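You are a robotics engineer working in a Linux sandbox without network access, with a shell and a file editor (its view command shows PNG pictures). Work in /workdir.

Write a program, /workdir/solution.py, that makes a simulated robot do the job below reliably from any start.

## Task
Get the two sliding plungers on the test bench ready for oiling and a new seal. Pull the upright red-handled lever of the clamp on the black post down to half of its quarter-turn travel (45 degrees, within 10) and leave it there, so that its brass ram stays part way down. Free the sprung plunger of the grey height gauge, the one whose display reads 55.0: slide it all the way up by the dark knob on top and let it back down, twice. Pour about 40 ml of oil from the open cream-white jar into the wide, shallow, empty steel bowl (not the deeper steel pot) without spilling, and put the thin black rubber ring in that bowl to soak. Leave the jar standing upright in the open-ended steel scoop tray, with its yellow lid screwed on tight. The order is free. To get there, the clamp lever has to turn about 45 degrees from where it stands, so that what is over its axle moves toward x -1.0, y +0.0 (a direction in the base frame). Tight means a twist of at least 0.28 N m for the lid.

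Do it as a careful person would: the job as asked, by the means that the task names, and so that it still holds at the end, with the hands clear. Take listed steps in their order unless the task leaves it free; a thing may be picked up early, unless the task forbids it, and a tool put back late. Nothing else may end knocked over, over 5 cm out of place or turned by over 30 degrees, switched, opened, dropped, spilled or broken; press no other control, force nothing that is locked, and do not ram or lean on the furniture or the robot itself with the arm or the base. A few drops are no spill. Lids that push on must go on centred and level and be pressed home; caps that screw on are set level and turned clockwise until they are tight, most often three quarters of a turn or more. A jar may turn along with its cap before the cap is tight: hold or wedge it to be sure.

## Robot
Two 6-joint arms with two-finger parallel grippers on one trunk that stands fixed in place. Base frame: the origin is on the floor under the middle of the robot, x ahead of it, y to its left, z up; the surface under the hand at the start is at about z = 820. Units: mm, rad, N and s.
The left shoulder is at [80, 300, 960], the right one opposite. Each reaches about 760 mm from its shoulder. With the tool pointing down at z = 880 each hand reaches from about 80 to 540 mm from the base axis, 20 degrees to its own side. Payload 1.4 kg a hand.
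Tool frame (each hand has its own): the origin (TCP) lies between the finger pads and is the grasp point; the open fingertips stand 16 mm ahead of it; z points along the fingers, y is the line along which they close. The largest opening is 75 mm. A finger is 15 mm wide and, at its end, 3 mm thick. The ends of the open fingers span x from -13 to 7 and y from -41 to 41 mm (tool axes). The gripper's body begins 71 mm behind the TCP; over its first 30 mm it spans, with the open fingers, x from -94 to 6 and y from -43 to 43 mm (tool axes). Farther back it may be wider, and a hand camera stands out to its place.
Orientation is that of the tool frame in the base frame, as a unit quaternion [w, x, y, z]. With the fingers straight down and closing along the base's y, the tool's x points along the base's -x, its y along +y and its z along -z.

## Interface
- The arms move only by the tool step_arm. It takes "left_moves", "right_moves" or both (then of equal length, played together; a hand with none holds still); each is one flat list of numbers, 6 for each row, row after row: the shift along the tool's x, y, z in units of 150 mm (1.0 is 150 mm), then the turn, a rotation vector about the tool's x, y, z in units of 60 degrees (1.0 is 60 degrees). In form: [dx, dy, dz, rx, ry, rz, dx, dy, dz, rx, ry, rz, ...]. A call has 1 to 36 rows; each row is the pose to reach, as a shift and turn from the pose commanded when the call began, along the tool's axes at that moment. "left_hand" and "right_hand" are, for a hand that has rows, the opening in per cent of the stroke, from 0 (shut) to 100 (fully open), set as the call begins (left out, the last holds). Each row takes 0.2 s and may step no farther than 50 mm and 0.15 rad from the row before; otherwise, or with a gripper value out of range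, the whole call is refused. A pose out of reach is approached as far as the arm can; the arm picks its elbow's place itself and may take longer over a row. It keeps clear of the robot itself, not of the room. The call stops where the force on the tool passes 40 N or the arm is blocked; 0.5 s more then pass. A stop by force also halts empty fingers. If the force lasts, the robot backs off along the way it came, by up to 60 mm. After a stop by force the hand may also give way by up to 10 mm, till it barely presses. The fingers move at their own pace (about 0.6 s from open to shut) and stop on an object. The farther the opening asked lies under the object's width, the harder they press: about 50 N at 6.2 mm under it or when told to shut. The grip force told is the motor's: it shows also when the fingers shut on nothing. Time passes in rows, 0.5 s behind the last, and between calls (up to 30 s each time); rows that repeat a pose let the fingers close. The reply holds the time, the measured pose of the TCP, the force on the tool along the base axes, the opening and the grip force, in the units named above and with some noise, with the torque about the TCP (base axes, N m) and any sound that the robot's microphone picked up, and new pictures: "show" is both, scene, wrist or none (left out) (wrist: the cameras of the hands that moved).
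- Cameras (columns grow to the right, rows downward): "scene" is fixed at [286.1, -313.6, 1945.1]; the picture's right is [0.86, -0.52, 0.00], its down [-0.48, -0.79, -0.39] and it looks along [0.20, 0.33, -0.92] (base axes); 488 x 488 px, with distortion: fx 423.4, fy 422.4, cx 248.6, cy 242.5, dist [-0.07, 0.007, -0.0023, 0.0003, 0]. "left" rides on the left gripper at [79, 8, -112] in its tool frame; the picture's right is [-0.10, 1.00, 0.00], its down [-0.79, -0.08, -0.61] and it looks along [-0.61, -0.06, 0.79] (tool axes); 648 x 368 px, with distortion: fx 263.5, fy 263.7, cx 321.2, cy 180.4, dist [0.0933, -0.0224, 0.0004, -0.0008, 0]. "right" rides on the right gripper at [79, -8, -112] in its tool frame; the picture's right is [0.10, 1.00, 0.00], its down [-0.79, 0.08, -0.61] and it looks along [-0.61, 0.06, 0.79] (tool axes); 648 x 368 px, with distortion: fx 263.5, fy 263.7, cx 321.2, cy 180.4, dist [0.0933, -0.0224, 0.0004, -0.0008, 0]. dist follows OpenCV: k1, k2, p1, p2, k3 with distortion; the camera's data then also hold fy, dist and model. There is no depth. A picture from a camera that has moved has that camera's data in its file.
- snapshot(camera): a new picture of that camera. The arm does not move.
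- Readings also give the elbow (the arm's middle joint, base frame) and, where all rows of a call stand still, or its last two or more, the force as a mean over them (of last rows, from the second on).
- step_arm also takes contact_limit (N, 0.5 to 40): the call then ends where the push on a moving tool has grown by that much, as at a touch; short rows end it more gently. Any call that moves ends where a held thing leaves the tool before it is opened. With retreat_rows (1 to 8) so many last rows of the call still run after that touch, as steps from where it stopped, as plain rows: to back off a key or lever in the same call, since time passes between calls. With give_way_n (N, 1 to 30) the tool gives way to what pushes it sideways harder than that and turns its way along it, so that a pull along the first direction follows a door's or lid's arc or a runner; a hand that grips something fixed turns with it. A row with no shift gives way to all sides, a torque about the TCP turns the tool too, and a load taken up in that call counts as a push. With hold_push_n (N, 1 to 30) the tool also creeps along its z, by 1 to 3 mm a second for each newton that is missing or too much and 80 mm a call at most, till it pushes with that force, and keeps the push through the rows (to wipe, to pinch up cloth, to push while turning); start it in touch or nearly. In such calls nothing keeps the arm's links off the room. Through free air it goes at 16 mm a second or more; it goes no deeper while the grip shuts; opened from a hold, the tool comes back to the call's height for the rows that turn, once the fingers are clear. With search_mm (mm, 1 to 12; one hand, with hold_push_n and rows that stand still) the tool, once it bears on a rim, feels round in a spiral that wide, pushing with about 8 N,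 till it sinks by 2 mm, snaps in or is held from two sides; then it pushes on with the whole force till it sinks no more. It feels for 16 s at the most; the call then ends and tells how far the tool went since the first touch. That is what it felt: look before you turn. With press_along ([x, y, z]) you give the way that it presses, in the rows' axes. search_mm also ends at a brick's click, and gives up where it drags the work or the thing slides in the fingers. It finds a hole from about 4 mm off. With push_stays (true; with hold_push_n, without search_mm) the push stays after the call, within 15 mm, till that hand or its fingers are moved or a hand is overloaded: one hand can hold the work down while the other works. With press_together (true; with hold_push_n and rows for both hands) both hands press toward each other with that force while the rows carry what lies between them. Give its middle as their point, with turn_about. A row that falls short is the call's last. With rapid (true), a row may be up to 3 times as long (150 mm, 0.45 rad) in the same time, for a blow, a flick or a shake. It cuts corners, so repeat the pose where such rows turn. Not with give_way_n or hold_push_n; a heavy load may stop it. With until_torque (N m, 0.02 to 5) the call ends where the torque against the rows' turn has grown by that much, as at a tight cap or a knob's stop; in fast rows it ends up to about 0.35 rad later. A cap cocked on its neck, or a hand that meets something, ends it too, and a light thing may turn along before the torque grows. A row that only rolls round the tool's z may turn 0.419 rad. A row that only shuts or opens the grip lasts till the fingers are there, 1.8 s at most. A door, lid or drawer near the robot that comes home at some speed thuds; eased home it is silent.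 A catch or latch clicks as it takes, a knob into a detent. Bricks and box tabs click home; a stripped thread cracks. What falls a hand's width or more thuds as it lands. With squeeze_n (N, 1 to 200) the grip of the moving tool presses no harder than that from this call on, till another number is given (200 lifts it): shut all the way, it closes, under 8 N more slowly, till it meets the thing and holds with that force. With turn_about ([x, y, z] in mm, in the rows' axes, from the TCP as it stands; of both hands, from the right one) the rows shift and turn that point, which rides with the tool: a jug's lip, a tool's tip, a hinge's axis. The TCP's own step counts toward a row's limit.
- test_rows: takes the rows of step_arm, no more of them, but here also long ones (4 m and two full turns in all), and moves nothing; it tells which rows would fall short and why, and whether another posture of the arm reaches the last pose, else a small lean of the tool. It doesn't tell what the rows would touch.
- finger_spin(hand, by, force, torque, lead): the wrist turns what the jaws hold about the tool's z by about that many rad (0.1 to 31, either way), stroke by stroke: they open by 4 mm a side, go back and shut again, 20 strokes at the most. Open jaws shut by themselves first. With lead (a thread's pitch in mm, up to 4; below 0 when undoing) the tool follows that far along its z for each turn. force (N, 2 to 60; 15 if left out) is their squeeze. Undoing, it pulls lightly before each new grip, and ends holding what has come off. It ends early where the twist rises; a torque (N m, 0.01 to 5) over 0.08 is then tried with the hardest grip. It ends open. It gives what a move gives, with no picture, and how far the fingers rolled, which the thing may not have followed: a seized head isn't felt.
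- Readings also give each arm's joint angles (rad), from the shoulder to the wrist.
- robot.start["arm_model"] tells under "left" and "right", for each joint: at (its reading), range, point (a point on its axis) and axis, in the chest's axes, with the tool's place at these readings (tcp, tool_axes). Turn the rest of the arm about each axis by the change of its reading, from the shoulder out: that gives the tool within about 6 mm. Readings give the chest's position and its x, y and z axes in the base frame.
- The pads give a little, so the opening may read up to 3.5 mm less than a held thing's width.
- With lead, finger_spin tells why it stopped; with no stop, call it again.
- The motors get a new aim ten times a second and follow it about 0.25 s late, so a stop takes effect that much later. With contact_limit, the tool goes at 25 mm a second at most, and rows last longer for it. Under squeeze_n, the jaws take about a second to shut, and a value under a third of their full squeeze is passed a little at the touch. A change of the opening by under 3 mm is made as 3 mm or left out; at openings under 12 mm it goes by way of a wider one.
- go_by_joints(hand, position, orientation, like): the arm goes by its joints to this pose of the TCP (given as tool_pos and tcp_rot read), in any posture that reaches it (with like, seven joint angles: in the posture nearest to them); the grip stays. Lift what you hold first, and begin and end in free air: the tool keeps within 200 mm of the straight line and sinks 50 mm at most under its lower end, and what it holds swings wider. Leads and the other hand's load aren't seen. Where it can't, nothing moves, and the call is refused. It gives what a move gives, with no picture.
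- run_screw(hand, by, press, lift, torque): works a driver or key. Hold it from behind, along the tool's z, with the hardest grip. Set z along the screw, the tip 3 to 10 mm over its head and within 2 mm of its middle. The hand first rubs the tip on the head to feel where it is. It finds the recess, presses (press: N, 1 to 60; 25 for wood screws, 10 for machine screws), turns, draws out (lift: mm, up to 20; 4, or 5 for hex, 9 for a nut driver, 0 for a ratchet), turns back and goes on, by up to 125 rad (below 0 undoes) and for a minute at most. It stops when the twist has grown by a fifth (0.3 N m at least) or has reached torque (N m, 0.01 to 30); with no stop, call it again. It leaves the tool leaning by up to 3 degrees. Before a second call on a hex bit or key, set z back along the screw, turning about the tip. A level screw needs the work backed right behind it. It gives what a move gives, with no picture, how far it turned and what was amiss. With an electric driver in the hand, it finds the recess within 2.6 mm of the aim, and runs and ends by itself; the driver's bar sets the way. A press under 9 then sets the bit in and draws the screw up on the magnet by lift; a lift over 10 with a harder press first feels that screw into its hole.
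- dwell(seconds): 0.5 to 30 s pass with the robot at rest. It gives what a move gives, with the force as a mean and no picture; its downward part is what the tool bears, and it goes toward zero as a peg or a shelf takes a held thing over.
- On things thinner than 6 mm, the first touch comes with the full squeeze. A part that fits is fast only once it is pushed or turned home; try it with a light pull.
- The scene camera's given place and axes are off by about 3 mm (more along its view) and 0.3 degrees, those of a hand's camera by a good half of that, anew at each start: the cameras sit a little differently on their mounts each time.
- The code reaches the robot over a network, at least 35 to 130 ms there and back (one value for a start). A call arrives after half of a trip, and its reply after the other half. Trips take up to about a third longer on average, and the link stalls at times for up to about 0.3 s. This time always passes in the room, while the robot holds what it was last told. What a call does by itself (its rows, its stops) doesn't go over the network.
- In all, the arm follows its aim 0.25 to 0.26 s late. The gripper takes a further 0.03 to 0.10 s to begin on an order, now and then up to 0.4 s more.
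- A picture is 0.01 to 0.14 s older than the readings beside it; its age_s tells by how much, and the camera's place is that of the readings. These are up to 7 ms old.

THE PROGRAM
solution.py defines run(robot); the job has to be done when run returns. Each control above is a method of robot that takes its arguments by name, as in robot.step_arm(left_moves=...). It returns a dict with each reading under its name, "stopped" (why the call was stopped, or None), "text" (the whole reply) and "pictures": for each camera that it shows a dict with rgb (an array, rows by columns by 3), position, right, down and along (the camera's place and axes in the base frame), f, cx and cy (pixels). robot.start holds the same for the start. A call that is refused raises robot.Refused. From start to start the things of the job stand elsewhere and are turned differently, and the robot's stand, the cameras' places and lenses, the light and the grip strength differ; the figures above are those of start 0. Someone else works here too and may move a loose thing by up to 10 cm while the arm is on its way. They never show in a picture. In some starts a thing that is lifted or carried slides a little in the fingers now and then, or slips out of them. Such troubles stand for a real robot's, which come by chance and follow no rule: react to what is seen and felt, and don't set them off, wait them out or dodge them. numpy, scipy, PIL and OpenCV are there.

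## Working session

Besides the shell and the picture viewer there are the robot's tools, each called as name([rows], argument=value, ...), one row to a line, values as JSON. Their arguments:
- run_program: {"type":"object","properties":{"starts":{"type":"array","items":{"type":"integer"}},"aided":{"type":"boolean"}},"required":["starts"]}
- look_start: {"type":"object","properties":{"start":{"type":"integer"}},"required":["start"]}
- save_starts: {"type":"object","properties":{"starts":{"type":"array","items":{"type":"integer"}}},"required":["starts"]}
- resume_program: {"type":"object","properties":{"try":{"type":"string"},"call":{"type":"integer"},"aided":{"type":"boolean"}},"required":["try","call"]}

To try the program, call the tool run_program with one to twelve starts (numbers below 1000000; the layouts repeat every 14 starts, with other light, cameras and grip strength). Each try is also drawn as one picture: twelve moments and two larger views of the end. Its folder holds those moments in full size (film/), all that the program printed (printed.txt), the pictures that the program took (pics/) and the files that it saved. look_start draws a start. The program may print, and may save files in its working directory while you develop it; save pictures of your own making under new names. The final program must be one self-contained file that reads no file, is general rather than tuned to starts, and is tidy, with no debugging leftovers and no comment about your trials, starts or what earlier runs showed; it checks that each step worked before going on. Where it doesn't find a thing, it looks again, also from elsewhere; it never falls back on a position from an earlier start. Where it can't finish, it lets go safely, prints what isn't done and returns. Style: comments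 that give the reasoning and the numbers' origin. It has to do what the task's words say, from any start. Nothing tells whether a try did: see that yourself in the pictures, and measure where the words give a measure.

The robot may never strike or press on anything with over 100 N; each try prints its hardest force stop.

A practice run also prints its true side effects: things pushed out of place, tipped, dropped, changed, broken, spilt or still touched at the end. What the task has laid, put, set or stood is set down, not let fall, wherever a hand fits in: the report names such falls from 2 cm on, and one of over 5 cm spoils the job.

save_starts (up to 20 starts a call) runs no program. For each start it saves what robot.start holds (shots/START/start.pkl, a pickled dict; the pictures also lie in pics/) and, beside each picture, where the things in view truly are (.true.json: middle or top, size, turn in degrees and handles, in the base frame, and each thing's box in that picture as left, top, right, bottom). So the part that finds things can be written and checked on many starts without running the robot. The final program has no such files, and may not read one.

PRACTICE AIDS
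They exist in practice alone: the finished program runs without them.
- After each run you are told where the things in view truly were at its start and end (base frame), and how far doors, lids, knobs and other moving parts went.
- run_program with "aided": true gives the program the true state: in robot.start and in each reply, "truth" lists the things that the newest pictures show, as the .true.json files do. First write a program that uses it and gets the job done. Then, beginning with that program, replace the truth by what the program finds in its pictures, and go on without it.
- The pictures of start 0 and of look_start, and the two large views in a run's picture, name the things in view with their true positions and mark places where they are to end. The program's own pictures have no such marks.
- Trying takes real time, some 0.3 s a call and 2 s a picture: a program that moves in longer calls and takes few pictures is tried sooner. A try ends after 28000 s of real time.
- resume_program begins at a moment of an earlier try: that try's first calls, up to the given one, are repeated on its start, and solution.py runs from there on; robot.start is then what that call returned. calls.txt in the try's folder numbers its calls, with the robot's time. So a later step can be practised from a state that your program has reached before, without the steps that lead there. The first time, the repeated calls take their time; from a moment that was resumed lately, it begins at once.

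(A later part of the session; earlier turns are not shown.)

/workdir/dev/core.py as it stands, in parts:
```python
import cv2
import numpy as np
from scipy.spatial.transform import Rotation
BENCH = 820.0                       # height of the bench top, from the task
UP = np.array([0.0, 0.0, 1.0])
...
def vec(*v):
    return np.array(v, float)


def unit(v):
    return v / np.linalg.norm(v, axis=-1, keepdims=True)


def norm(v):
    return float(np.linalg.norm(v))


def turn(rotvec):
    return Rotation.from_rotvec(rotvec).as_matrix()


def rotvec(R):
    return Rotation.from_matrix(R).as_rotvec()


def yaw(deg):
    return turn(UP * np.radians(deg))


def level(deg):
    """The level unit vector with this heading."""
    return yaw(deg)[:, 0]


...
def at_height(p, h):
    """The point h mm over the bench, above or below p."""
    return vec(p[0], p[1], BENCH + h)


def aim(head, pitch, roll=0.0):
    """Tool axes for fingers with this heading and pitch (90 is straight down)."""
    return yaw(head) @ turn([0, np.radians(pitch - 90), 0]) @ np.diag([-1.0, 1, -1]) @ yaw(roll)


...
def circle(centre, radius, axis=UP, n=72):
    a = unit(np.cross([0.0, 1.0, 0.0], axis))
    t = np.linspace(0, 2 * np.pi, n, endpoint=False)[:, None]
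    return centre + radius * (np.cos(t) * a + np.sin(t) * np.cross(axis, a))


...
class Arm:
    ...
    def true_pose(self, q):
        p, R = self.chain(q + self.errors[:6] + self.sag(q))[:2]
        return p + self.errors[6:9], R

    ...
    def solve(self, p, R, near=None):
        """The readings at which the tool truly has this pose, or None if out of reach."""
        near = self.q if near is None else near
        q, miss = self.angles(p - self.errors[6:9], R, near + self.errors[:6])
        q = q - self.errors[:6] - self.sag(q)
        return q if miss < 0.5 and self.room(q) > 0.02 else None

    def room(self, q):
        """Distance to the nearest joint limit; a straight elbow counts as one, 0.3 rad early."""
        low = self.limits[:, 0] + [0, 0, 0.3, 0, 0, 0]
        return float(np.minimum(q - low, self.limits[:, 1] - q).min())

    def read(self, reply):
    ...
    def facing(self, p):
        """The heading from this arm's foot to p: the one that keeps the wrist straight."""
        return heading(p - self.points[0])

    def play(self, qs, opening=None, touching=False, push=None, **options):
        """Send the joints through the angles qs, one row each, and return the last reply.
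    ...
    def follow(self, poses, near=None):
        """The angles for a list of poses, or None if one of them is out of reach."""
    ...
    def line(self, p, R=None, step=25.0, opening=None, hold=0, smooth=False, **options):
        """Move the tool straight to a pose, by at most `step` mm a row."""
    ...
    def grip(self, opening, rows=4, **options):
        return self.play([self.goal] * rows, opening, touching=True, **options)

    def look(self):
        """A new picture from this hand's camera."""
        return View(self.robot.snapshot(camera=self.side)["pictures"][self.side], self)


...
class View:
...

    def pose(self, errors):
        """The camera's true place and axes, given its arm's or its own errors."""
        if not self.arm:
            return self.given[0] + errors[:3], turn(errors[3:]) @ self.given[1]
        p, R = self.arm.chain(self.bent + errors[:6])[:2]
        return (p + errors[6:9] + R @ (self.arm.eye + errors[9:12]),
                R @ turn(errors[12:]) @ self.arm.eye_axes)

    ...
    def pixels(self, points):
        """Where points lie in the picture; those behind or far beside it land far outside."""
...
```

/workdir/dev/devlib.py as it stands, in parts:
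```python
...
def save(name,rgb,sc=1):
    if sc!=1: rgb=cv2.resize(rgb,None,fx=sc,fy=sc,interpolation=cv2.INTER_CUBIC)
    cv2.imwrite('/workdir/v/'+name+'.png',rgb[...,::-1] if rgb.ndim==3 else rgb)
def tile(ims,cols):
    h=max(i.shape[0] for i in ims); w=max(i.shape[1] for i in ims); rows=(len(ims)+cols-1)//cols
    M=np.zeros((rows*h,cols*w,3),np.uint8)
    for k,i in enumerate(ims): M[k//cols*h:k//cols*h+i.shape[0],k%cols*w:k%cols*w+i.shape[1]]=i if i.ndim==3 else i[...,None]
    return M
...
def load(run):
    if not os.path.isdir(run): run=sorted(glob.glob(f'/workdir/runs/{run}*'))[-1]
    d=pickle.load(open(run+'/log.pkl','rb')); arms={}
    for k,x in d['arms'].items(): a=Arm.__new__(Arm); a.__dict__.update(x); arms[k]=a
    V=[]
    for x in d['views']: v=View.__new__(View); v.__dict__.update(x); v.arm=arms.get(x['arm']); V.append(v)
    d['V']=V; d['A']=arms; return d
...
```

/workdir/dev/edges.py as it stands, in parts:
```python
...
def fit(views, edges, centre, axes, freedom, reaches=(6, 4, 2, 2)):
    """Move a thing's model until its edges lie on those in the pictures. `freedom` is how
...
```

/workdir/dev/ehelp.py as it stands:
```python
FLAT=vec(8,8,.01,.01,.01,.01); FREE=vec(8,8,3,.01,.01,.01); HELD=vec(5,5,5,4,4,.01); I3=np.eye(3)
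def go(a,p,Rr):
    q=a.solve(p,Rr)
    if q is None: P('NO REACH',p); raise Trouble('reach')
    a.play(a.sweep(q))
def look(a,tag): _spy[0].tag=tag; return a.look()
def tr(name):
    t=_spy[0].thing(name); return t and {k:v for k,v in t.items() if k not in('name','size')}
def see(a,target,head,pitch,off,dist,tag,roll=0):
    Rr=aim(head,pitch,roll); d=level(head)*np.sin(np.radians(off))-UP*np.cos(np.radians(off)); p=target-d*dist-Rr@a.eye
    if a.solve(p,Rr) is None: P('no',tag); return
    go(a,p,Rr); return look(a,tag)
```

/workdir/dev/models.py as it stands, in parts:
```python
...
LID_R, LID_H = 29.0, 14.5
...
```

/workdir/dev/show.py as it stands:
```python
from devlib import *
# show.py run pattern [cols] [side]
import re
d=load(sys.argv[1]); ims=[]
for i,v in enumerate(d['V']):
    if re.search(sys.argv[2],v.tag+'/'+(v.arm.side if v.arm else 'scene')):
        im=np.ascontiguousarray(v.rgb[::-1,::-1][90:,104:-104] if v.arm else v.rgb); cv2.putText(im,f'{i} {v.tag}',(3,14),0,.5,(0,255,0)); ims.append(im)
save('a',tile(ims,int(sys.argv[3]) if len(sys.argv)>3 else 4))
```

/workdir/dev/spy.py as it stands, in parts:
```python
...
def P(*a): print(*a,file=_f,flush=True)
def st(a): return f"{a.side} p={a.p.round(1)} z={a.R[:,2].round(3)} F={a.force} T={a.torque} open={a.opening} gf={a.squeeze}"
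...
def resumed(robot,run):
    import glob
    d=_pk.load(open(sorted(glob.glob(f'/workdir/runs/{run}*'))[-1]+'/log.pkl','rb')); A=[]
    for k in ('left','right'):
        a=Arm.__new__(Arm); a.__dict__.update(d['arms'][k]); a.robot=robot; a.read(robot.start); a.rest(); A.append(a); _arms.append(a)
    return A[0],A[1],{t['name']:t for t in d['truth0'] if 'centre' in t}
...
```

View /workdir/v/a.png

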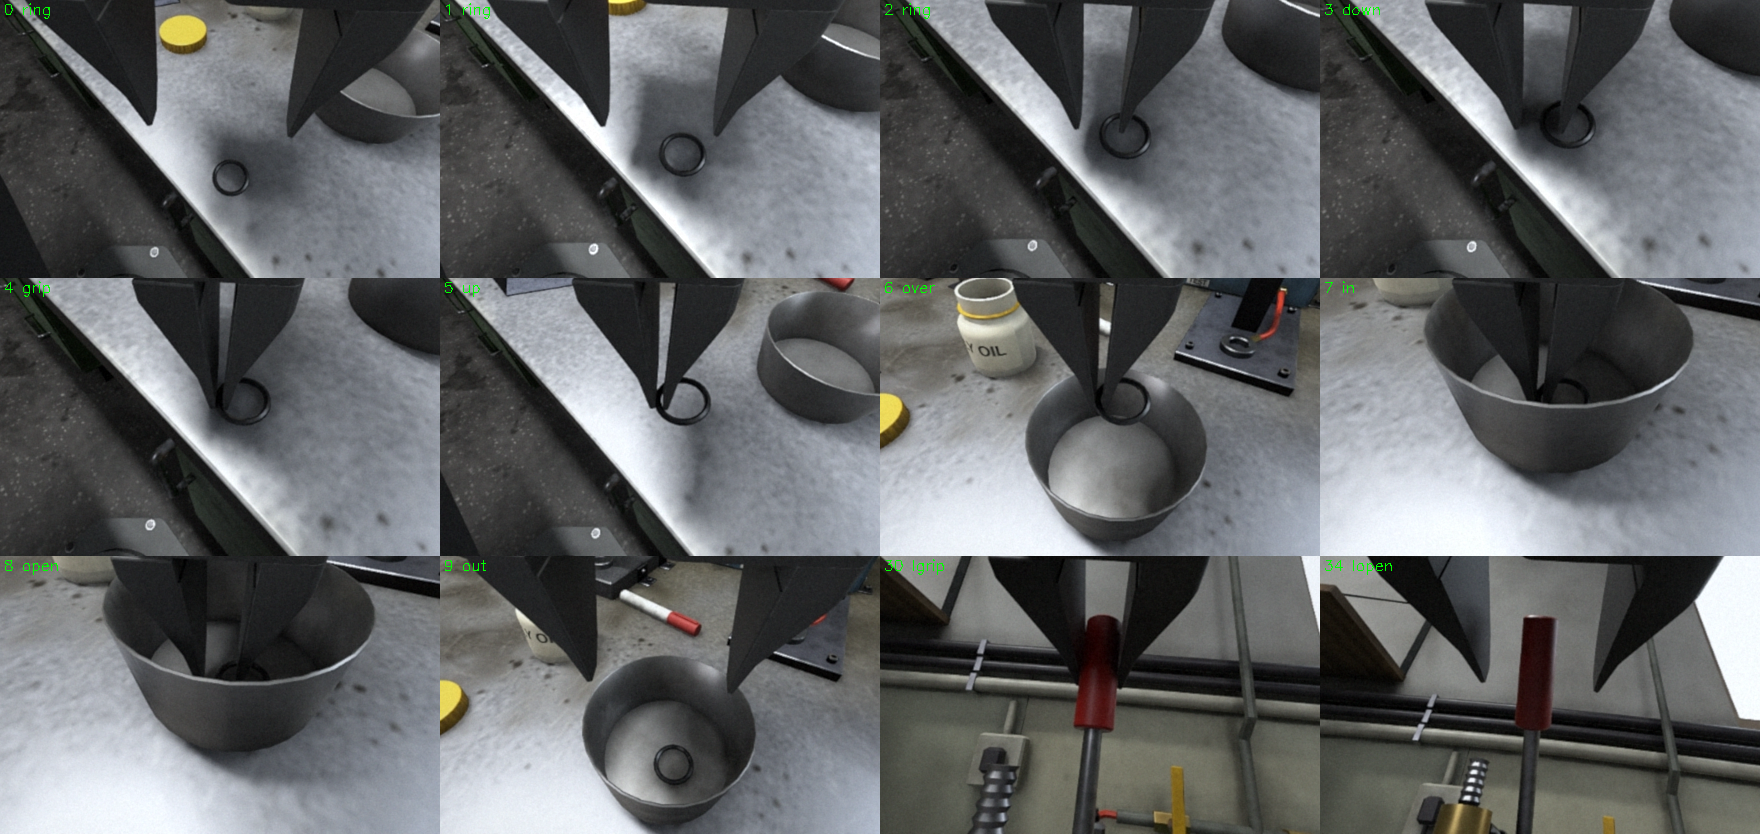

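```bash
cd /workdir/dev; python3 - <<'EOF'
from devlib import *
d=load('014'); V=d['V']
print([(i,v.tag) for i,v in enumerate(V)])
ims=[]
for i in (10,11,12,14,18,25,26,27,28,33,34,35):
    v=V[i]; im=np.ascontiguousarray(v.rgb[::-1,::-1][:,84:-84]); im=(255*(im/255.)**.7).astype(np.uint8); cv2.putText(im,f'{i} {v.tag}',(3,14),0,.5,(0,255,0)); ims.append(im)
save('a',tile(ims,4))
EOF
```

```text
[(0, 'ring'), (1, 'ring'), (2, 'ring'), (3, 'down'), (4, 'grip'), (5, 'up'), (6, 'over'), (7, 'in'), (8, 'open'), (9, 'out'), (10, 'knob'), (11, 'knob'), (12, 'knob'), (13, 'knob'), (14, 'kgrip'), (15, 'k20'), (16, 'k40'), (17, 'k50'), (18, 'k60'), (19, 'k70'), (20, 'k20'), (21, 'k0'), (22, 'k-8'), (23, 'k60'), (24, 'k-4'), (25, 'kdone'), (26, 'lever'), (27, 'lever'), (28, 'lever'), (29, 'lever'), (30, 'lgrip'), (31, 'l15'), (32, 'l30'), (33, 'l45'), (34, 'lopen'), (35, 'ldone'), (36, 'ldone')]
```

View /workdir/v/a.png

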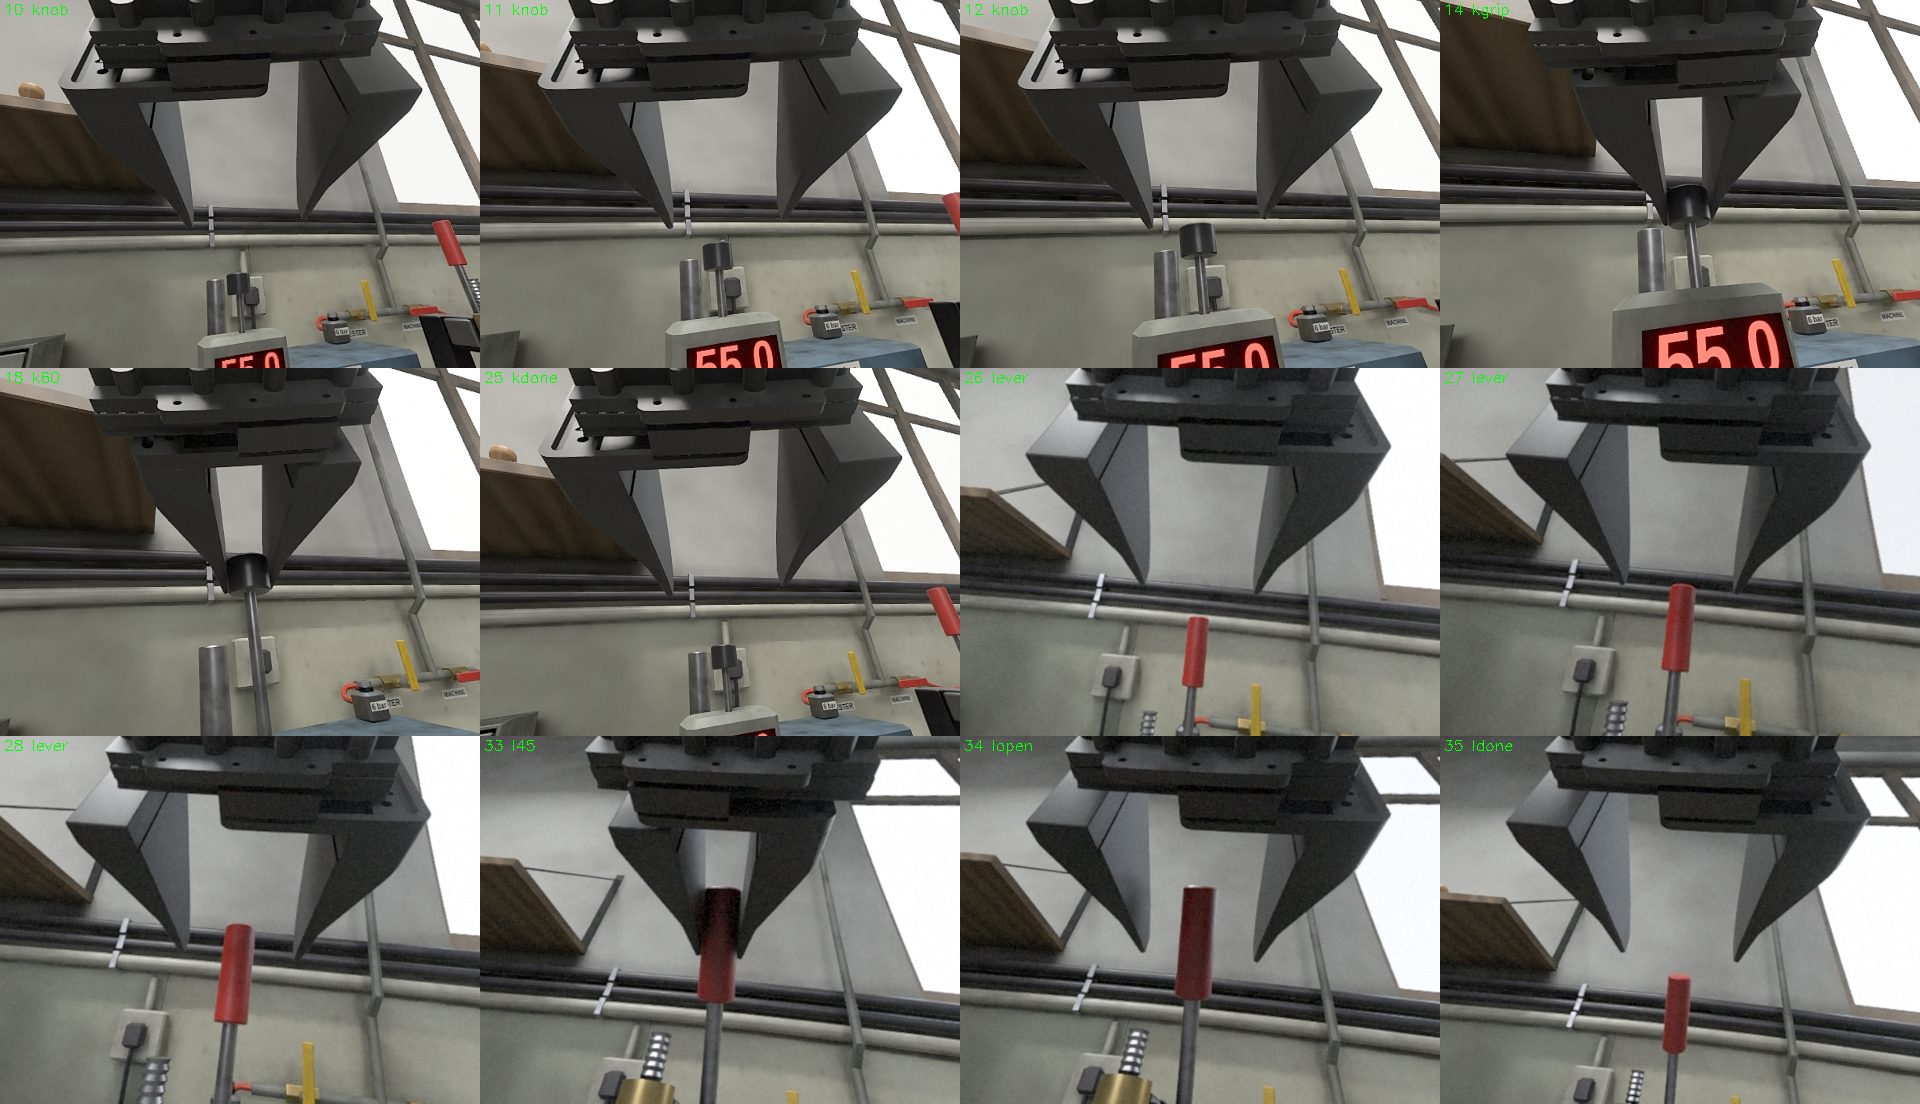

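```bash
cd /workdir/dev
python3 - <<'EOF'
s=open('core.py').read()
s=s.replace('''    def pose(self, errors):
        """The camera's true''','''    def without(self, points):
        """This view with the outline of these points blanked, for what hides behind them."""
        other = copy.copy(self)
        other.clear = self.clear.copy()
        hull = cv2.convexHull(np.clip(self.pixels(points), -2000, 2000).astype(np.int32))
        cv2.fillConvexPoly(other.clear, hull, 0)
        return other

    def pose(self, errors):
        """The camera's true''')
s=s.replace("import cv2\n","import copy\n\nimport cv2\n",1)
open('core.py','w').write(s)
EOF
cat > e11.py <<'EOF'
@spied
def run(robot):
    L,R,T=resumed(robot,'006'); C=lambda n:at_height(T[n]['centre'],0); JAR='assembly oil jar'
    snd=lambda r:[l for l in r['text'].split('\n') if 'sound' in l or 'hear' in l]
    def rel():
        t,j=tr('lid'),tr(JAR)
        return (t and (t['centre'],t['yaw'],t['tilt']), j and (j['centre'],j['yaw'],j['tilt']), t and j and (t['yaw']-j['yaw'])%360)
    jar=C(JAR)+[3,2,0]
    go(L,vec(330,200,1000),aim(-20,70))
    Rr=aim(L.facing(jar),55)
    for back in (130,70):
        p=jar+42*UP-back*Rr[:,2]; L.line(p,Rr); e=L.p-p; v=look(L,'pre')
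        j,_,sh,n=fit([v],jar_edges,jar,I3,FREE); jar=j
    g=jar+42*UP; L.line(g-35*Rr[:,2],Rr,step=12); L.line(g,Rr,step=9); L.grip(0); P(st(L))
    p=L.p+UP*40; L.line(p,step=8,smooth=True)
    W=vec(315,15,BENCH); R2=aim(L.facing(W),55)
    L.line(W+72*UP,R2,step=20,smooth=True)
    L.line(W+55*UP,R2,step=8); L.line(W+34*UP,R2,step=4,touching=True)
    L.grip(75); L.line(L.p-90*R2[:,2],step=12); v=look(L,'set')
    jar,_,sh,n=fit([v],jar_edges,W,I3,FLAT); P('jar',jar,sh,n)
    L.line(L.p+40*UP)
    lid=C('lid')+[3,1,0]; Rr=aim(L.facing(lid),90,0)
    for h in (115,60):
        p=lid+h*UP; L.line(p,Rr); v=look(L,'lid'); lid,_,sh,n=fit([v],lid_edges,lid,I3,FLAT); P('lid',lid,sh,n,L.p-p)
    L.line(lid+35*UP,Rr,step=8); L.line(lid+19*UP,Rr,step=6); P(st(L)); L.grip(0); P(st(L)); v=look(L,'lidheld')
    c,ax,sh,n=fit([v],lid_edges,lid,I3,FLAT); inh=L.R.T@(c-L.p); P('lid on bench',inh,L.R.T@UP,sh,n)
    L.line(lid+135*UP,step=12); v=look(L,'lidup')
    c,ax,sh,n=fit([v],lid_edges,L.p+L.R@inh,I3,vec(3,3,.3,3,3,.01)); inh=L.R.T@(c-L.p); P('lid in hand',inh,L.R.T@ax[:,2],sh,n)
    hd=L.facing(jar); Rr=aim(hd,90,-100); side=level(hd+90); rng=np.random.default_rng(2)
    def seejar(jar):
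        v=look(L,'over'); c=L.p+L.R@inh
        m=v.without(np.vstack([circle(c-UP,LID_R+2),circle(c+16*UP,LID_R+2)]))
        j,_,sh,n=fit([m],jar_edges,jar,I3,FLAT); P('  jar',j,round(sh,2),n,'lid-jar',c-j,rel()); return j
    for trial in range(5):
        L.line(jar+np.r_[rng.uniform(-25,25,2),125]-Rr@inh,Rr,step=12)
        L.line(jar+112*UP+7*side-Rr@inh,Rr,step=10); jar=seejar(jar); shift=np.zeros(3)
        for k in range(5):
            if k: L.line(jar+shift+114*UP+7*side-Rr@inh,Rr,step=8,touching=True)
            L.line(jar+shift+103*UP-Rr@inh,Rr,step=4,touching=True)
            L.line(jar+shift+93*UP-Rr@inh,Rr,step=4,touching=True)
            e=L.p+L.R@inh-jar-93*UP; P(trial,k,'miss',e); shift-=e
            if norm(e[:2])<.7: shift+=e*[1,1,0]; break
        jar=seejar(jar)
        L.line(jar+shift+80*UP-Rr@inh,Rr,step=3,touching=True); e=L.p+L.R@inh-jar; look(L,'tap'); P('TAP',e,L.force,rel())
        if trial>=3 and e[2]<84: break
        L.line(jar+shift+118*UP-Rr@inh,Rr,step=5,touching=True)
    else: return
    c=L.p+L.R@inh
    def twist(c,a0,a1,force,n=None):
        n=n or max(2,int(abs(a1-a0)/6.5)+1)
        qs=L.follow([(c-Rr@yaw(a)@inh,Rr@yaw(a)) for a in np.linspace(a0,a1,n+1)[1:]])
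        r=L.play(qs+qs[-1:]*2,touching=True,push=-force*UP); look(L,'turn'); P(a1,force,r['stopped'],L.p+L.R@inh-c,L.force,L.torque,snd(r),rel()); return r
    c=at_height(c,78)
    twist(c,0,0,11)
    for k in range(2): twist(c,100*k,100*k+100,11)
    twist(c,200,200,0); L.grip(75); twist(c+2*UP,200,70,0); L.grip(0); P(st(L))
    twist(c,70,70,11); twist(c,70,140,11); twist(c,140,140,0)
    L.line(L.p+50*UP,step=8,smooth=True); look(L,'lift'); P(st(L),rel())
    M=vec(320,100,BENCH); hd=L.facing(M); Rr=aim(hd,90,-100); c=M+165*UP
    L.line(c-Rr@yaw(100)@inh,Rr@yaw(100),step=12,smooth=True); look(L,'lift'); P(st(L),rel())
    foot=L.p+L.R@inh-76*UP; Rs=aim(R.facing(M),0); g=foot+27*UP
    go(R,vec(300,-250,1000),aim(20,40))
    go(R,g-140*Rs[:,2],Rs)
    for back in (100,60):
        R.line(g-back*Rs[:,2],Rs,step=12); v=look(R,'side'); j,ax,sh,n=fit([v],jar_edges,foot,I3,vec(5,5,3,2,2,.01)); P('side',j-foot,ax[:,2],sh,n,R.p-g+back*Rs[:,2]); foot=j; g=foot+27*UP
    R.line(g-30*Rs[:,2],Rs,step=8); R.line(g,Rs,step=6); P(st(R),R.p-g); look(R,'side'); R.grip(0); P(st(R)); P(st(L)); look(R,'side')
    robot.snapshot(camera='scene')
    c=L.true_pose(L.goal)[0]+L.R@inh; a=100
    for k in range(30):
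        da=8 if abs(L.torque[2])<.25 else 1.5
        r=twist(c,a,a+da,0); a+=da; R.read(r); P('      R',R.force,R.torque, np.degrees(rotvec(Rr.T@L.R)[2]).round(1))
        if abs(L.torque[2])>1.8 or a>195: break
    twist(c,a,a-6,0)
    R.grip(75); R.line(R.p-110*Rs[:,2],step=12); look(R,'side'); look(L,'end'); P(rel())
EOF
cat core.py edges.py models.py survey.py spy.py ehelp.py e11.py > ../solution.py
python3 - <<'EOF'
from devlib import *
d=load('006'); L,R=d['A']['left'],d['A']['right']
for M in [(320,100),(300,100),(330,150),(300,50)]:
  M=vec(*M,BENCH); hd=L.facing(M)
  out=[]
  for roll in (-100,-50,0,50,100):
    q=L.solve(M+183*UP,aim(hd,90,roll)); out.append(None if q is None else round(L.room(q),2))
  Rs=aim(R.facing(M),0)
  for back in (0,60,100,140):
    q=R.solve(M+116*UP-back*Rs[:,2],Rs); out.append(None if q is None else q.round(2))
  print(M,out)
print(L.limits)
EOF
```

```text
[320. 100. 820.] [0.08, 0.04, None, 0.04, 0.08, array([ 1.01,  0.38,  2.53, -1.35,  1.58,  0.03]), array([ 1.01,  0.24,  2.78, -1.46,  1.59,  0.03]), None, None]
[300. 100. 820.] [0.09, 0.06, 0.04, 0.06, 0.1, array([ 1.05,  0.36,  2.58, -1.37,  1.59,  0.03]), array([ 1.05,  0.22,  2.82, -1.48,  1.59,  0.03]), None, None]
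[330. 150. 820.] [0.1, 0.07, 0.05, 0.07, 0.1, array([ 1.04,  0.49,  2.32, -1.26,  1.58,  0.03]), array([ 1.05,  0.35,  2.58, -1.38,  1.59,  0.03]), array([ 1.05,  0.26,  2.75, -1.45,  1.59,  0.03]), array([ 1.05,  0.16,  2.91, -1.51,  1.59,  0.03])]
[300.  50. 820.] [0.06, None, None, None, 0.06, array([ 0.99,  0.26,  2.75, -1.45,  1.59,  0.03]), None, None, None]
[[-2.58  3.02]
 [-1.54  2.06]
 [ 0.03  3.05]
 [-1.54  1.54]
 [ 0.03  3.11]
 [-2.06  2.06]]
```

```bash
cd /workdir/dev; cat > t20.py <<'EOF'
from devlib import *
import itertools
d=load('006'); L,R=d['A']['left'],d['A']['right']
L.errors[:]=0; R.errors[:]=0
res=[]
for x,y,h,lp,rp in itertools.product((300,340,380),(100,160,220),(220,245),(65,72,80),(0,10,20)):
    c=at_height((x,y),h); hl=L.facing(c); hr=R.facing(c)
    up=unit(UP-np.tan(np.radians(90-lp))*level(hl)+np.tan(np.radians(rp))*level(hr))
    R0=aim(hl,90); Rl=turn(unit(np.cross(UP,up))*np.arccos(up[2]))@R0
    rl=[];
    for roll in (-80,-40,0,40,80):
        q=L.solve(c,Rl@yaw(roll)); rl.append(-1 if q is None else L.room(q))
    if min(rl)<0.1: continue
    g=c-68*up; z=unit(level(R.facing(g))-(level(R.facing(g))@up)*up); Rr=np.c_[-up,np.cross(z,-up),z]
    rr=[]
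    for back in (0,60,110):
        q=R.solve(g-back*z,Rr); rr.append(-1 if q is None else R.room(q))
    if min(rr)<0.1: continue
    cam=g+Rr@R.eye
    print(x,y,h,lp,rp,'tilt %.0f'%np.degrees(np.arccos(up[2])),'room %.2f %.2f'%(min(rl),min(rr)),'cam',(cam-[0,0,820]).round(),'foot',(c-95*up-[0,0,820]).round())
EOF
python3 t20.py
```

```text
300 100 220 65 0 tilt 25 room 0.43 0.16 cam [288. -35.  94.] foot [331.  74. 134.]
300 100 220 65 10 tilt 28 room 0.45 0.32 cam [270. -48. 113.] foot [323.  62. 136.]
300 100 220 65 20 tilt 32 room 0.45 0.52 cam [253. -57. 134.] foot [314.  51. 140.]
300 100 220 72 0 tilt 18 room 0.29 0.15 cam [278. -26.  86.] foot [323.  81. 130.]
300 100 220 72 10 tilt 21 room 0.31 0.32 cam [261. -41. 107.] foot [314.  68. 132.]
300 100 220 72 20 tilt 28 room 0.31 0.54 cam [245. -52. 130.] foot [305.  56. 136.]
300 100 220 80 0 tilt 10 room 0.12 0.14 cam [265. -15.  79.] foot [313.  89. 126.]
300 100 220 80 10 tilt 15 room 0.14 0.32 cam [250. -32. 101.] foot [304.  76. 128.]
300 100 220 80 20 tilt 23 room 0.15 0.55 cam [237. -46. 126.] foot [295.  63. 133.]
300 100 245 65 0 tilt 25 room 0.33 0.23 cam [288. -35. 119.] foot [331.  74. 159.]
300 100 245 65 10 tilt 28 room 0.35 0.40 cam [270. -48. 138.] foot [323.  62. 161.]
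300 100 245 65 20 tilt 32 room 0.35 0.61 cam [253. -57. 159.] foot [314.  51. 165.]
300 100 245 72 0 tilt 18 room 0.18 0.22 cam [278. -26. 111.] foot [323.  81. 155.]
300 100 245 72 10 tilt 21 room 0.20 0.41 cam [261. -41. 132.] foot [314.  68. 157.]
300 100 245 72 20 tilt 28 room 0.20 0.63 cam [245. -52. 155.] foot [305.  56. 161.]
300 160 220 65 0 tilt 25 room 0.41 0.32 cam [302.  29.  90.] foot [335. 140. 134.]
300 160 220 65 10 tilt 27 room 0.41 0.43 cam [285.  14. 108.] foot [327. 127. 135.]
300 160 220 65 20 tilt 31 room 0.39 0.61 cam [268.   2. 129.] foot [319. 115. 139.]
300 160 220 72 0 tilt 18 room 0.28 0.32 cam [289.  36.  83.] foot [325. 145. 130.]
300 160 220 72 10 tilt 21 room 0.28 0.44 cam [273.  19. 103.] foot [318. 132. 131.]
300 160 220 72 20 tilt 27 room 0.26 0.64 cam [258.   6. 126.] foot [310. 119. 135.]
300 160 220 80 0 tilt 10 room 0.14 0.32 cam [274.  45.  77.] foot [314. 152. 126.]
300 160 220 80 10 tilt 14 room 0.14 0.45 cam [260.  26.  98.] foot [307. 137. 128.]
300 160 220 80 20 tilt 22 room 0.12 0.66 cam [247.  11. 123.] foot [299. 124. 132.]
300 160 245 65 0 tilt 25 room 0.32 0.36 cam [302.  29. 115.] foot [335. 140. 159.]
300 160 245 65 10 tilt 27 room 0.31 0.49 cam [285.  14. 133.] foot [327. 127. 160.]
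300 160 245 65 20 tilt 31 room 0.29 0.69 cam [268.   2. 154.] foot [319. 115. 164.]
300 160 245 72 0 tilt 18 room 0.18 0.36 cam [289.  36. 108.] foot [325. 145. 155.]
300 160 245 72 10 tilt 21 room 0.18 0.51 cam [273.  19. 128.] foot [318. 132. 156.]
300 160 245 72 20 tilt 27 room 0.16 0.72 cam [258.   6. 151.] foot [310. 119. 160.]
300 220 220 65 0 tilt 25 room 0.39 0.20 cam [316.  96.  83.] foot [338. 207. 134.]
300 220 220 65 10 tilt 26 room 0.36 0.57 cam [299.  79. 100.] foot [332. 194. 134.]
300 220 220 65 20 tilt 29 room 0.31 0.72 cam [282.  65. 121.] foot [324. 180. 137.]
300 220 220 72 0 tilt 18 room 0.27 0.25 cam [300. 102.  78.] foot [328. 211. 130.]
300 220 220 72 10 tilt 19 room 0.24 0.59 cam [285.  83.  97.] foot [321. 196. 130.]
300 220 220 72 20 tilt 25 room 0.19 0.76 cam [269.  68. 120.] foot [313. 183. 134.]
300 220 220 80 0 tilt 10 room 0.14 0.30 cam [282. 108.  74.] foot [316. 215. 126.]
300 220 220 80 10 tilt 13 room 0.11 0.62 cam [269.  87.  95.] foot [309. 200. 128.]
300 220 245 65 0 tilt 25 room 0.30 0.33 cam [316.  96. 108.] foot [338. 207. 159.]
300 220 245 65 10 tilt 26 room 0.27 0.62 cam [299.  79. 125.] foot [332. 194. 159.]
300 220 245 65 20 tilt 29 room 0.22 0.78 cam [282.  65. 146.] foot [324. 180. 162.]
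300 220 245 72 0 tilt 18 room 0.17 0.38 cam [300. 102. 103.] foot [328. 211. 155.]
300 220 245 72 10 tilt 19 room 0.14 0.65 cam [285.  83. 122.] foot [321. 196. 155.]
340 100 220 65 0 tilt 25 room 0.43 0.19 cam [327. -29.  88.] foot [373.  77. 134.]
340 100 220 65 10 tilt 27 room 0.42 0.31 cam [307. -42. 106.] foot [364.  65. 135.]
340 100 220 65 20 tilt 31 room 0.40 0.50 cam [289. -51. 127.] foot [354.  54. 138.]
340 100 220 72 0 tilt 18 room 0.27 0.20 cam [314. -20.  82.] foot [364.  83. 130.]
340 100 220 72 10 tilt 20 room 0.26 0.33 cam [296. -35. 101.] foot [355.  70. 131.]
340 100 220 72 20 tilt 26 room 0.24 0.54 cam [279. -46. 124.] foot [345.  58. 135.]
340 100 245 65 0 tilt 25 room 0.33 0.24 cam [327. -29. 113.] foot [373.  77. 159.]
340 100 245 65 10 tilt 27 room 0.32 0.39 cam [307. -42. 131.] foot [364.  65. 160.]
340 100 245 65 20 tilt 31 room 0.30 0.58 cam [289. -51. 152.] foot [354.  54. 163.]
340 100 245 72 0 tilt 18 room 0.16 0.25 cam [314. -20. 107.] foot [364.  83. 155.]
340 100 245 72 10 tilt 20 room 0.15 0.41 cam [296. -35. 126.] foot [355.  70. 156.]
340 100 245 72 20 tilt 26 room 0.13 0.62 cam [279. -46. 149.] foot [345.  58. 160.]
340 160 220 65 0 tilt 25 room 0.43 0.18 cam [340.  34.  84.] foot [376. 142. 134.]
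340 160 220 65 10 tilt 26 room 0.41 0.45 cam [321.  19. 101.] foot [368. 129. 135.]
340 160 220 65 20 tilt 30 room 0.36 0.61 cam [303.   8. 122.] foot [359. 117. 137.]
340 160 220 72 0 tilt 18 room 0.29 0.23 cam [325.  42.  79.] foot [366. 147. 130.]
340 160 220 72 10 tilt 20 room 0.26 0.47 cam [308.  25.  98.] foot [358. 134. 131.]
340 160 220 72 20 tilt 25 room 0.22 0.65 cam [291.  12. 121.] foot [349. 121. 134.]
340 160 220 80 0 tilt 10 room 0.12 0.28 cam [309.  50.  75.] foot [355. 153. 126.]
340 160 245 65 0 tilt 25 room 0.33 0.34 cam [340.  34. 109.] foot [376. 142. 159.]
340 160 245 65 10 tilt 26 room 0.31 0.51 cam [321.  19. 126.] foot [368. 129. 160.]
340 160 245 65 20 tilt 30 room 0.26 0.68 cam [303.   8. 147.] foot [359. 117. 162.]
340 160 245 72 0 tilt 18 room 0.18 0.38 cam [325.  42. 104.] foot [366. 147. 155.]
340 160 245 72 10 tilt 20 room 0.15 0.53 cam [308.  25. 123.] foot [358. 134. 156.]
340 160 245 72 20 tilt 25 room 0.11 0.73 cam [291.  12. 146.] foot [349. 121. 159.]
340 220 220 65 0 tilt 25 room 0.42 0.13 cam [352. 101.  79.] foot [379. 209. 134.]
340 220 220 65 10 tilt 25 room 0.38 0.51 cam [335.  84.  95.] foot [371. 196. 134.]
340 220 220 65 20 tilt 28 room 0.31 0.74 cam [316.  70. 115.] foot [363. 182. 136.]
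340 220 220 72 0 tilt 18 room 0.29 0.19 cam [335. 106.  74.] foot [368. 212. 130.]
340 220 220 72 10 tilt 19 room 0.24 0.62 cam [319.  87.  93.] foot [361. 198. 130.]
340 220 220 72 20 tilt 23 room 0.17 0.80 cam [302.  72. 115.] foot [352. 184. 133.]
340 220 220 80 0 tilt 10 room 0.13 0.28 cam [316. 111.  72.] foot [356. 215. 126.]
340 220 245 65 0 tilt 25 room 0.32 0.25 cam [352. 101. 104.] foot [379. 209. 159.]
340 220 245 65 10 tilt 25 room 0.28 0.63 cam [335.  84. 120.] foot [371. 196. 159.]
340 220 245 65 20 tilt 28 room 0.21 0.81 cam [316.  70. 140.] foot [363. 182. 161.]
340 220 245 72 0 tilt 18 room 0.18 0.31 cam [335. 106.  99.] foot [368. 212. 155.]
340 220 245 72 10 tilt 19 room 0.14 0.69 cam [319.  87. 118.] foot [361. 198. 155.]
380 100 220 65 0 tilt 25 room 0.41 0.11 cam [365. -23.  83.] foot [414.  79. 134.]
380 100 220 65 10 tilt 26 room 0.38 0.35 cam [345. -36. 100.] foot [404.  67. 134.]
380 100 220 65 20 tilt 29 room 0.33 0.51 cam [325. -46. 120.] foot [394.  56. 137.]
380 100 220 72 0 tilt 18 room 0.23 0.17 cam [351. -14.  78.] foot [405.  84. 130.]
380 100 220 72 10 tilt 19 room 0.20 0.37 cam [332. -29.  96.] foot [395.  72. 130.]
380 100 220 72 20 tilt 25 room 0.14 0.56 cam [313. -40. 119.] foot [384.  61. 134.]
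380 100 245 65 0 tilt 25 room 0.30 0.29 cam [365. -23. 108.] foot [414.  79. 159.]
380 100 245 65 10 tilt 26 room 0.27 0.41 cam [345. -36. 125.] foot [404.  67. 159.]
380 100 245 65 20 tilt 29 room 0.22 0.59 cam [325. -46. 145.] foot [394.  56. 162.]
380 100 245 72 0 tilt 18 room 0.11 0.31 cam [351. -14. 103.] foot [405.  84. 155.]
380 160 220 65 10 tilt 25 room 0.38 0.51 cam [358.  25.  96.] foot [408. 131. 134.]
380 160 220 65 20 tilt 28 room 0.32 0.64 cam [338.  13. 116.] foot [398. 119. 136.]
380 160 220 72 0 tilt 18 room 0.27 0.16 cam [362.  47.  75.] foot [407. 148. 130.]
380 160 220 72 10 tilt 19 room 0.22 0.53 cam [343.  30.  93.] foot [398. 135. 130.]
380 160 220 72 20 tilt 24 room 0.14 0.69 cam [325.  17. 116.] foot [388. 123. 133.]
380 160 245 65 0 tilt 25 room 0.32 0.23 cam [378.  40. 105.] foot [417. 144. 159.]
380 160 245 65 10 tilt 25 room 0.28 0.55 cam [358.  25. 121.] foot [408. 131. 159.]
380 160 245 65 20 tilt 28 room 0.21 0.70 cam [338.  13. 141.] foot [398. 119. 161.]
380 160 245 72 0 tilt 18 room 0.15 0.30 cam [362.  47. 100.] foot [407. 148. 155.]
380 160 245 72 10 tilt 19 room 0.10 0.58 cam [343.  30. 118.] foot [398. 135. 155.]
380 220 220 65 10 tilt 24 room 0.37 0.45 cam [370.  88.  90.] foot [411. 197. 133.]
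380 220 220 65 20 tilt 26 room 0.28 0.79 cam [351.  74. 110.] foot [402. 184. 135.]
380 220 220 72 0 tilt 18 room 0.28 0.17 cam [371. 110.  72.] foot [408. 213. 130.]
380 220 220 72 10 tilt 18 room 0.21 0.57 cam [353.  92.  89.] foot [400. 199. 130.]
380 220 220 72 20 tilt 22 room 0.12 0.85 cam [336.  77. 112.] foot [391. 186. 132.]
380 220 220 80 0 tilt 10 room 0.10 0.27 cam [351. 115.  71.] foot [396. 216. 126.]
380 220 245 65 0 tilt 25 room 0.33 0.20 cam [389. 105. 100.] foot [419. 210. 159.]
380 220 245 65 10 tilt 24 room 0.26 0.56 cam [370.  88. 115.] foot [411. 197. 158.]
380 220 245 65 20 tilt 26 room 0.18 0.85 cam [351.  74. 135.] foot [402. 184. 160.]
380 220 245 72 0 tilt 18 room 0.17 0.28 cam [371. 110.  97.] foot [408. 213. 155.]
```

```bash
cd /workdir/dev; python3 - <<'EOF'
s=open('e11.py').read()
a=s.index("    c=L.p+L.R@inh\n    def twist")
s=s[:a]+'''    c=L.p+L.R@inh
    def twist(c,a0,a1,force,n=None):
        n=n or max(2,int(abs(a1-a0)/6.5)+1)
        qs=L.follow([(c-Rr@yaw(a)@inh,Rr@yaw(a)) for a in np.linspace(a0,a1,n+1)[1:]])
        r=L.play(qs+qs[-1:]*2,touching=True,push=-force*UP); look(L,'turn'); P(a1,force,r['stopped'],L.p+L.R@inh-c,L.force,L.torque,snd(r),rel()); return r
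    c=at_height(c,78)
    twist(c,0,0,11)
    for k in range(2): twist(c,100*k,100*k+100,11)
    twist(c,200,200,0)
    L.line(L.p+25*UP,step=6,smooth=True); look(L,'lift'); P(st(L),rel())
    L.line(L.p+50*UP,step=10,smooth=True)
    M=at_height((300,160),235); hl=L.facing(M); hr=R.facing(M)
    up=unit(UP-np.tan(np.radians(18))*level(hl)+np.tan(np.radians(10))*level(hr))
    Rr=turn(unit(np.cross(UP,up))*np.arccos(up[2]))@aim(hl,90); c=M-18*up
    L.line(c-Rr@yaw(-40)@inh,Rr@yaw(20),step=15,smooth=True); L.line(c-Rr@yaw(-40)@inh,Rr@yaw(-40),step=15,smooth=True); look(L,'lift'); P(st(L),rel())
    up=-L.R[:,2]; foot=L.p+L.R@inh-76*up; g=foot+27*up; z=unit(level(R.facing(g))-(level(R.facing(g))@up)*up); Rs=np.c_[-up,np.cross(z,-up),z]
    go(R,vec(260,-250,1020),aim(30,40))
    go(R,g-130*z,Rs); ax=-Rs[:,[2,1,0]]
    for back in (100,60):
        R.line(g-back*z,Rs,step=12); v=look(R,'side'); j,ax,sh,n=fit([v],jar_edges,foot,ax,vec(5,5,5,2,2,.01)); P('side',j-foot,ax[:,2]-up,sh,n,R.p-g+back*z); foot=j; g=foot+27*ax[:,2]
    R.line(g-30*z,Rs,step=8); R.line(g,Rs,step=6); P(st(R),R.p-g); look(R,'side'); r=R.grip(0); L.read(r); P(st(R)); P(st(L)); look(R,'side')
    robot.snapshot(camera='scene')
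    c=L.true_pose(L.goal)[0]+L.R@inh; a=-40
    for k in range(36):
        t=L.torque@up; da=10 if abs(t)<.22 else 2
        r=twist(c,a,a+da,0); a+=da; R.read(r); P('      R',R.force,'tL %.2f tR %.2f'%(L.torque@up,R.torque@up), np.degrees(rotvec(Rr.T@L.R)[2]).round(1))
        if abs(L.torque@up)>1.8 or a>95: break
    twist(c,a,a-6,0)
    R.grip(75); R.line(R.p-110*Rs[:,2],step=12); look(R,'side'); look(L,'end'); P(rel())
'''
open('e11.py','w').write(s)
EOF
cat core.py edges.py models.py survey.py spy.py ehelp.py e11.py > ../solution.py
```

```text
(no output)
```

resume_program(try="006_start7", call=36, aided=true)

```text
start 7: the program ran to its end; ended at 167 s after 101 calls; force stops 0; side effects: oil jar/cap is still touched; picture: runs/015_start7/film.png
truly, at the start (base frame, mm): clamp lever middle [688.0, -208.0, 1068.0], turned to 0.0 degrees (shut 0.0, open 90.0); gauge lifting knob middle [670.0, 110.0, 1030.0], slid to -0.0 (shut 0.0, open 40.0); rubber o-ring middle [304.0, -89.0, 822.0], turned 153.0 degrees; weigh bowl top [462.0, -121.0, 824.0], turned -54.0 degrees; assembly oil jar middle [519.0, 50.0, 864.0], turned -132.0 degrees; weighing bowl middle [462.0, -121.0, 848.0], turned -54.0 degrees; steel scoop tray top [395.0, 268.0, 822.0], turned 76.0 degrees; steel scoop tray middle [384.0, 246.0, 855.0], turned 76.0 degrees; lid middle [390.0, 80.0, 827.0], turned -180.0 degrees; dust cap middle [628.0, 386.0, 889.0], turned -180.0 degrees; capped sample valve middle [628.0, 386.0, 862.0], turned -180.0 degrees; water pot middle [650.0, -330.0, 865.0], turned 180.0 degrees; tally button middle [650.0, 242.0, 880.0], slid to -0.0 (shut 0.0, open 4.0); dust cap middle [628.0, 434.0, 889.0], turned -180.0 degrees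; capped sample valve middle [628.0, 434.0, 862.0], turned -180.0 degrees; tally zero button middle [650.0, 215.0, 880.0], slid to -0.0 (shut 0.0, open 4.0)
truly, at the end (base frame, mm): clamp lever middle [688.0, -208.0, 1068.0], turned to 0.0 degrees (shut 0.0, open 90.0); gauge lifting knob middle [670.0, 110.0, 1030.0], slid to -0.0 (shut 0.0, open 40.0); rubber o-ring middle [304.0, -89.0, 822.0], turned 153.0 degrees; weigh bowl top [462.0, -121.0, 824.0], turned -54.0 degrees; assembly oil jar middle [317.0, 9.0, 864.0], turned -152.0 degrees; weighing bowl middle [462.0, -121.0, 848.0], turned -54.0 degrees; steel scoop tray top [395.0, 268.0, 822.0], turned 76.0 degrees; lid middle [319.0, 7.0, 947.0], turned -95.0 degrees; steel scoop tray middle [384.0, 246.0, 855.0], turned 76.0 degrees; marker cap middle [623.0, -60.0, 830.0], turned -10.0 degrees; marker pen middle [632.0, -10.0, 829.0], turned -10.0 degrees; clamp ram middle [660.0, -180.0, 982.0], slid to 0.0 (shut 0.0, open 33.0); sprung seal head middle [660.0, -180.0, 929.0], slid to -0.0 (shut 0.0, open 5.0); tally zero button middle [650.0, 215.0, 880.0], slid to -0.0 (shut 0.0, open 4.0); tally button middle [650.0, 242.0, 880.0], slid to -0.0 (shut 0.0, open 4.0); sponge middle [630.0, -445.0, 836.0]
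truly, parts that move: clamp lever turns from 0 (shut) to 90 (open) degrees: 0 at the start, 0 to 0 on the way, 0 at the end; gauge lifting knob slides from 0 (shut) to 40 (open) mm: -0 at the start, -0 to -0 on the way, -0 at the end; tally button slides from 0 (shut) to 4 (open) mm: -0 at the start, -0 to -0 on the way, -0 at the end; tally zero button slides from 0 (shut) to 4 (open) mm: -0 at the start, -0 to -0 on the way, -0 at the end; clamp ram slides from 0 (shut) to 33 (open) mm: 0 at the start, 0 to 0 on the way, 0 at the end; sprung seal head slides from 0 (shut) to 5 (open) mm: -0 at the start, -0 to -0 on the way, -0 at the end; tester power switch turns from 0 (shut) to 60 (open) degrees: 0 at the start, 0 to 0 on the way, 0 at the end
```

```bash
cd /workdir/dev; cat ../runs/015_start7/out.txt | cut -c1-230; python3 show.py 015 'over|tap|lidheld|lidup' 5
```

```text
left p=[523.1  54.3 861.8] z=[ 0.5  -0.27 -0.82] F=[-5.39  2.43  0.27] T=[-0.02 -0.09  0.03] open=65.0 gf=60.7
jar [321.27  10.12 820.  ] 0.8351381421089172 147
lid [393.31  82.73 820.  ] 0.9756097793579102 82 [-2.5  -0.31 -1.98]
lid [392.99  82.03 820.  ] 0.9397590160369873 83 [ 1.2  -1.12 -0.59]
left p=[393.2  82.6 837.9] z=[ 0.  0. -1.] F=[ 2.5 -2.8  1.5] T=[0.01 0.1  0.01] open=75.0 gf=0.0
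left p=[393.2  82.6 837.2] z=[ 0. -0. -1.] F=[ 0.18 -1.01  1.63] T=[ 0.01 -0.06 -0.06] open=56.2 gf=59.4
lid on bench [ 0.6   0.52 17.22] [-0. -0. -1.] 0.9482758641242981 58
lid in hand [ 0.16  0.32 17.31] [-0.    0.01 -1.  ] 1.0 58
  jar [321.63  10.63 820.  ] 0.91 101 lid-jar [  4.95   5.29 111.88] (([323.0, 12.0, 939.0], -95.0, 0), ([317.0, 9.0, 864.0], -152.0, 0), 57.0)
0 0 miss [ 0.67  1.3  -1.06]
0 1 miss [ 0.69 -1.45  1.74]
0 2 miss [-0.59  0.14  0.06]
  jar [320.15   9.28 820.  ] 1.0 53 lid-jar [ 0.89  1.5  93.06] (([319.0, 8.0, 920.0], -95.0, 0), ([317.0, 9.0, 864.0], -152.0, 0), 57.0)
TAP [ 0.04  0.78 88.41] [ 3.6 -1.2  8. ] (([319.0, 8.0, 916.0], -95.0, 1), ([317.0, 9.0, 864.0], -152.0, 0), 57.0)
  jar [321.6   10.61 820.  ] 0.99 83 lid-jar [  2.7    2.44 112.74] (([321.0, 10.0, 940.0], -95.0, 0), ([317.0, 9.0, 864.0], -152.0, 0), 57.0)
1 0 miss [ 0.13 -0.55 -1.17]
  jar [319.8    9.41 820.  ] 1.0 53 lid-jar [ 1.94  0.64 91.83] (([320.0, 8.0, 919.0], -94.0, 0), ([317.0, 9.0, 864.0], -152.0, 0), 58.0)
TAP [-0.    0.16 87.86] [ 5.8 -2.4  8.1] (([318.0, 7.0, 915.0], -94.0, 0), ([317.0, 9.0, 864.0], -152.0, 1), 58.0)
  jar [319.56   8.97 820.  ] 0.93 97 lid-jar [  4.69   5.43 110.19] (([323.0, 12.0, 937.0], -95.0, 1), ([317.0, 9.0, 864.0], -152.0, 0), 57.0)
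2 0 miss [-0.39 -0.58 -0.63]
  jar [320.31   9.18 820.  ] 0.83 35 lid-jar [-1.14 -0.79 92.37] (([317.0, 6.0, 919.0], -95.0, 0), ([317.0, 9.0, 864.0], -152.0, 0), 57.0)
TAP [ 0.42  0.11 87.88] [ 0.  -0.3  4.8] (([318.0, 6.0, 916.0], -95.0, 0), ([317.0, 9.0, 864.0], -152.0, 0), 57.0)
  jar [321.19  10.18 820.  ] 0.98 96 lid-jar [  4.85   3.2  113.83] (([323.0, 10.0, 941.0], -95.0, 0), ([317.0, 9.0, 864.0], -152.0, 0), 57.0)
3 0 miss [-0.99  0.52 -1.95]
3 1 miss [ 0.69 -0.59  1.84]
3 2 miss [ 0.74 -0.16 -0.46]
3 3 miss [-1.3   1.    0.46]
3 4 miss [ 0.39 -0.63 -1.78]
  jar [319.87   9.35 820.  ] 1.0 47 lid-jar [ 1.7   0.2  91.22] (([320.0, 7.0, 918.0], -95.0, 0), ([317.0, 9.0, 864.0], -152.0, 0), 57.0)
TAP [ 1.15 -0.19 88.06] [ 4.8 -2.5  8.7] (([319.0, 7.0, 916.0], -95.0, 0), ([317.0, 9.0, 864.0], -152.0, 0), 57.0)
  jar [321.52  10.33 820.  ] 0.99 79 lid-jar [  0.61   3.79 110.83] (([319.0, 11.0, 938.0], -95.0, 0), ([317.0, 9.0, 864.0], -152.0, 0), 57.0)
4 0 miss [1.5  0.45 0.94]
4 1 miss [ 0.85 -0.31  2.07]
4 2 miss [-1.39  0.35 -1.54]
4 3 miss [ 0.95 -1.21 -0.37]
4 4 miss [-0.65  1.05 -0.14]
  jar [320.07   9.32 820.  ] 1.0 55 lid-jar [ 0.8   2.06 92.86] (([319.0, 9.0, 920.0], -95.0, 0), ([317.0, 9.0, 864.0], -152.0, 0), 57.0)
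TAP [ 0.3   0.91 88.08] [ 3.5 -1.9  7.2] (([319.0, 8.0, 916.0], -95.0, 0), ([317.0, 9.0, 864.0], -152.0, 0), 57.0)
```

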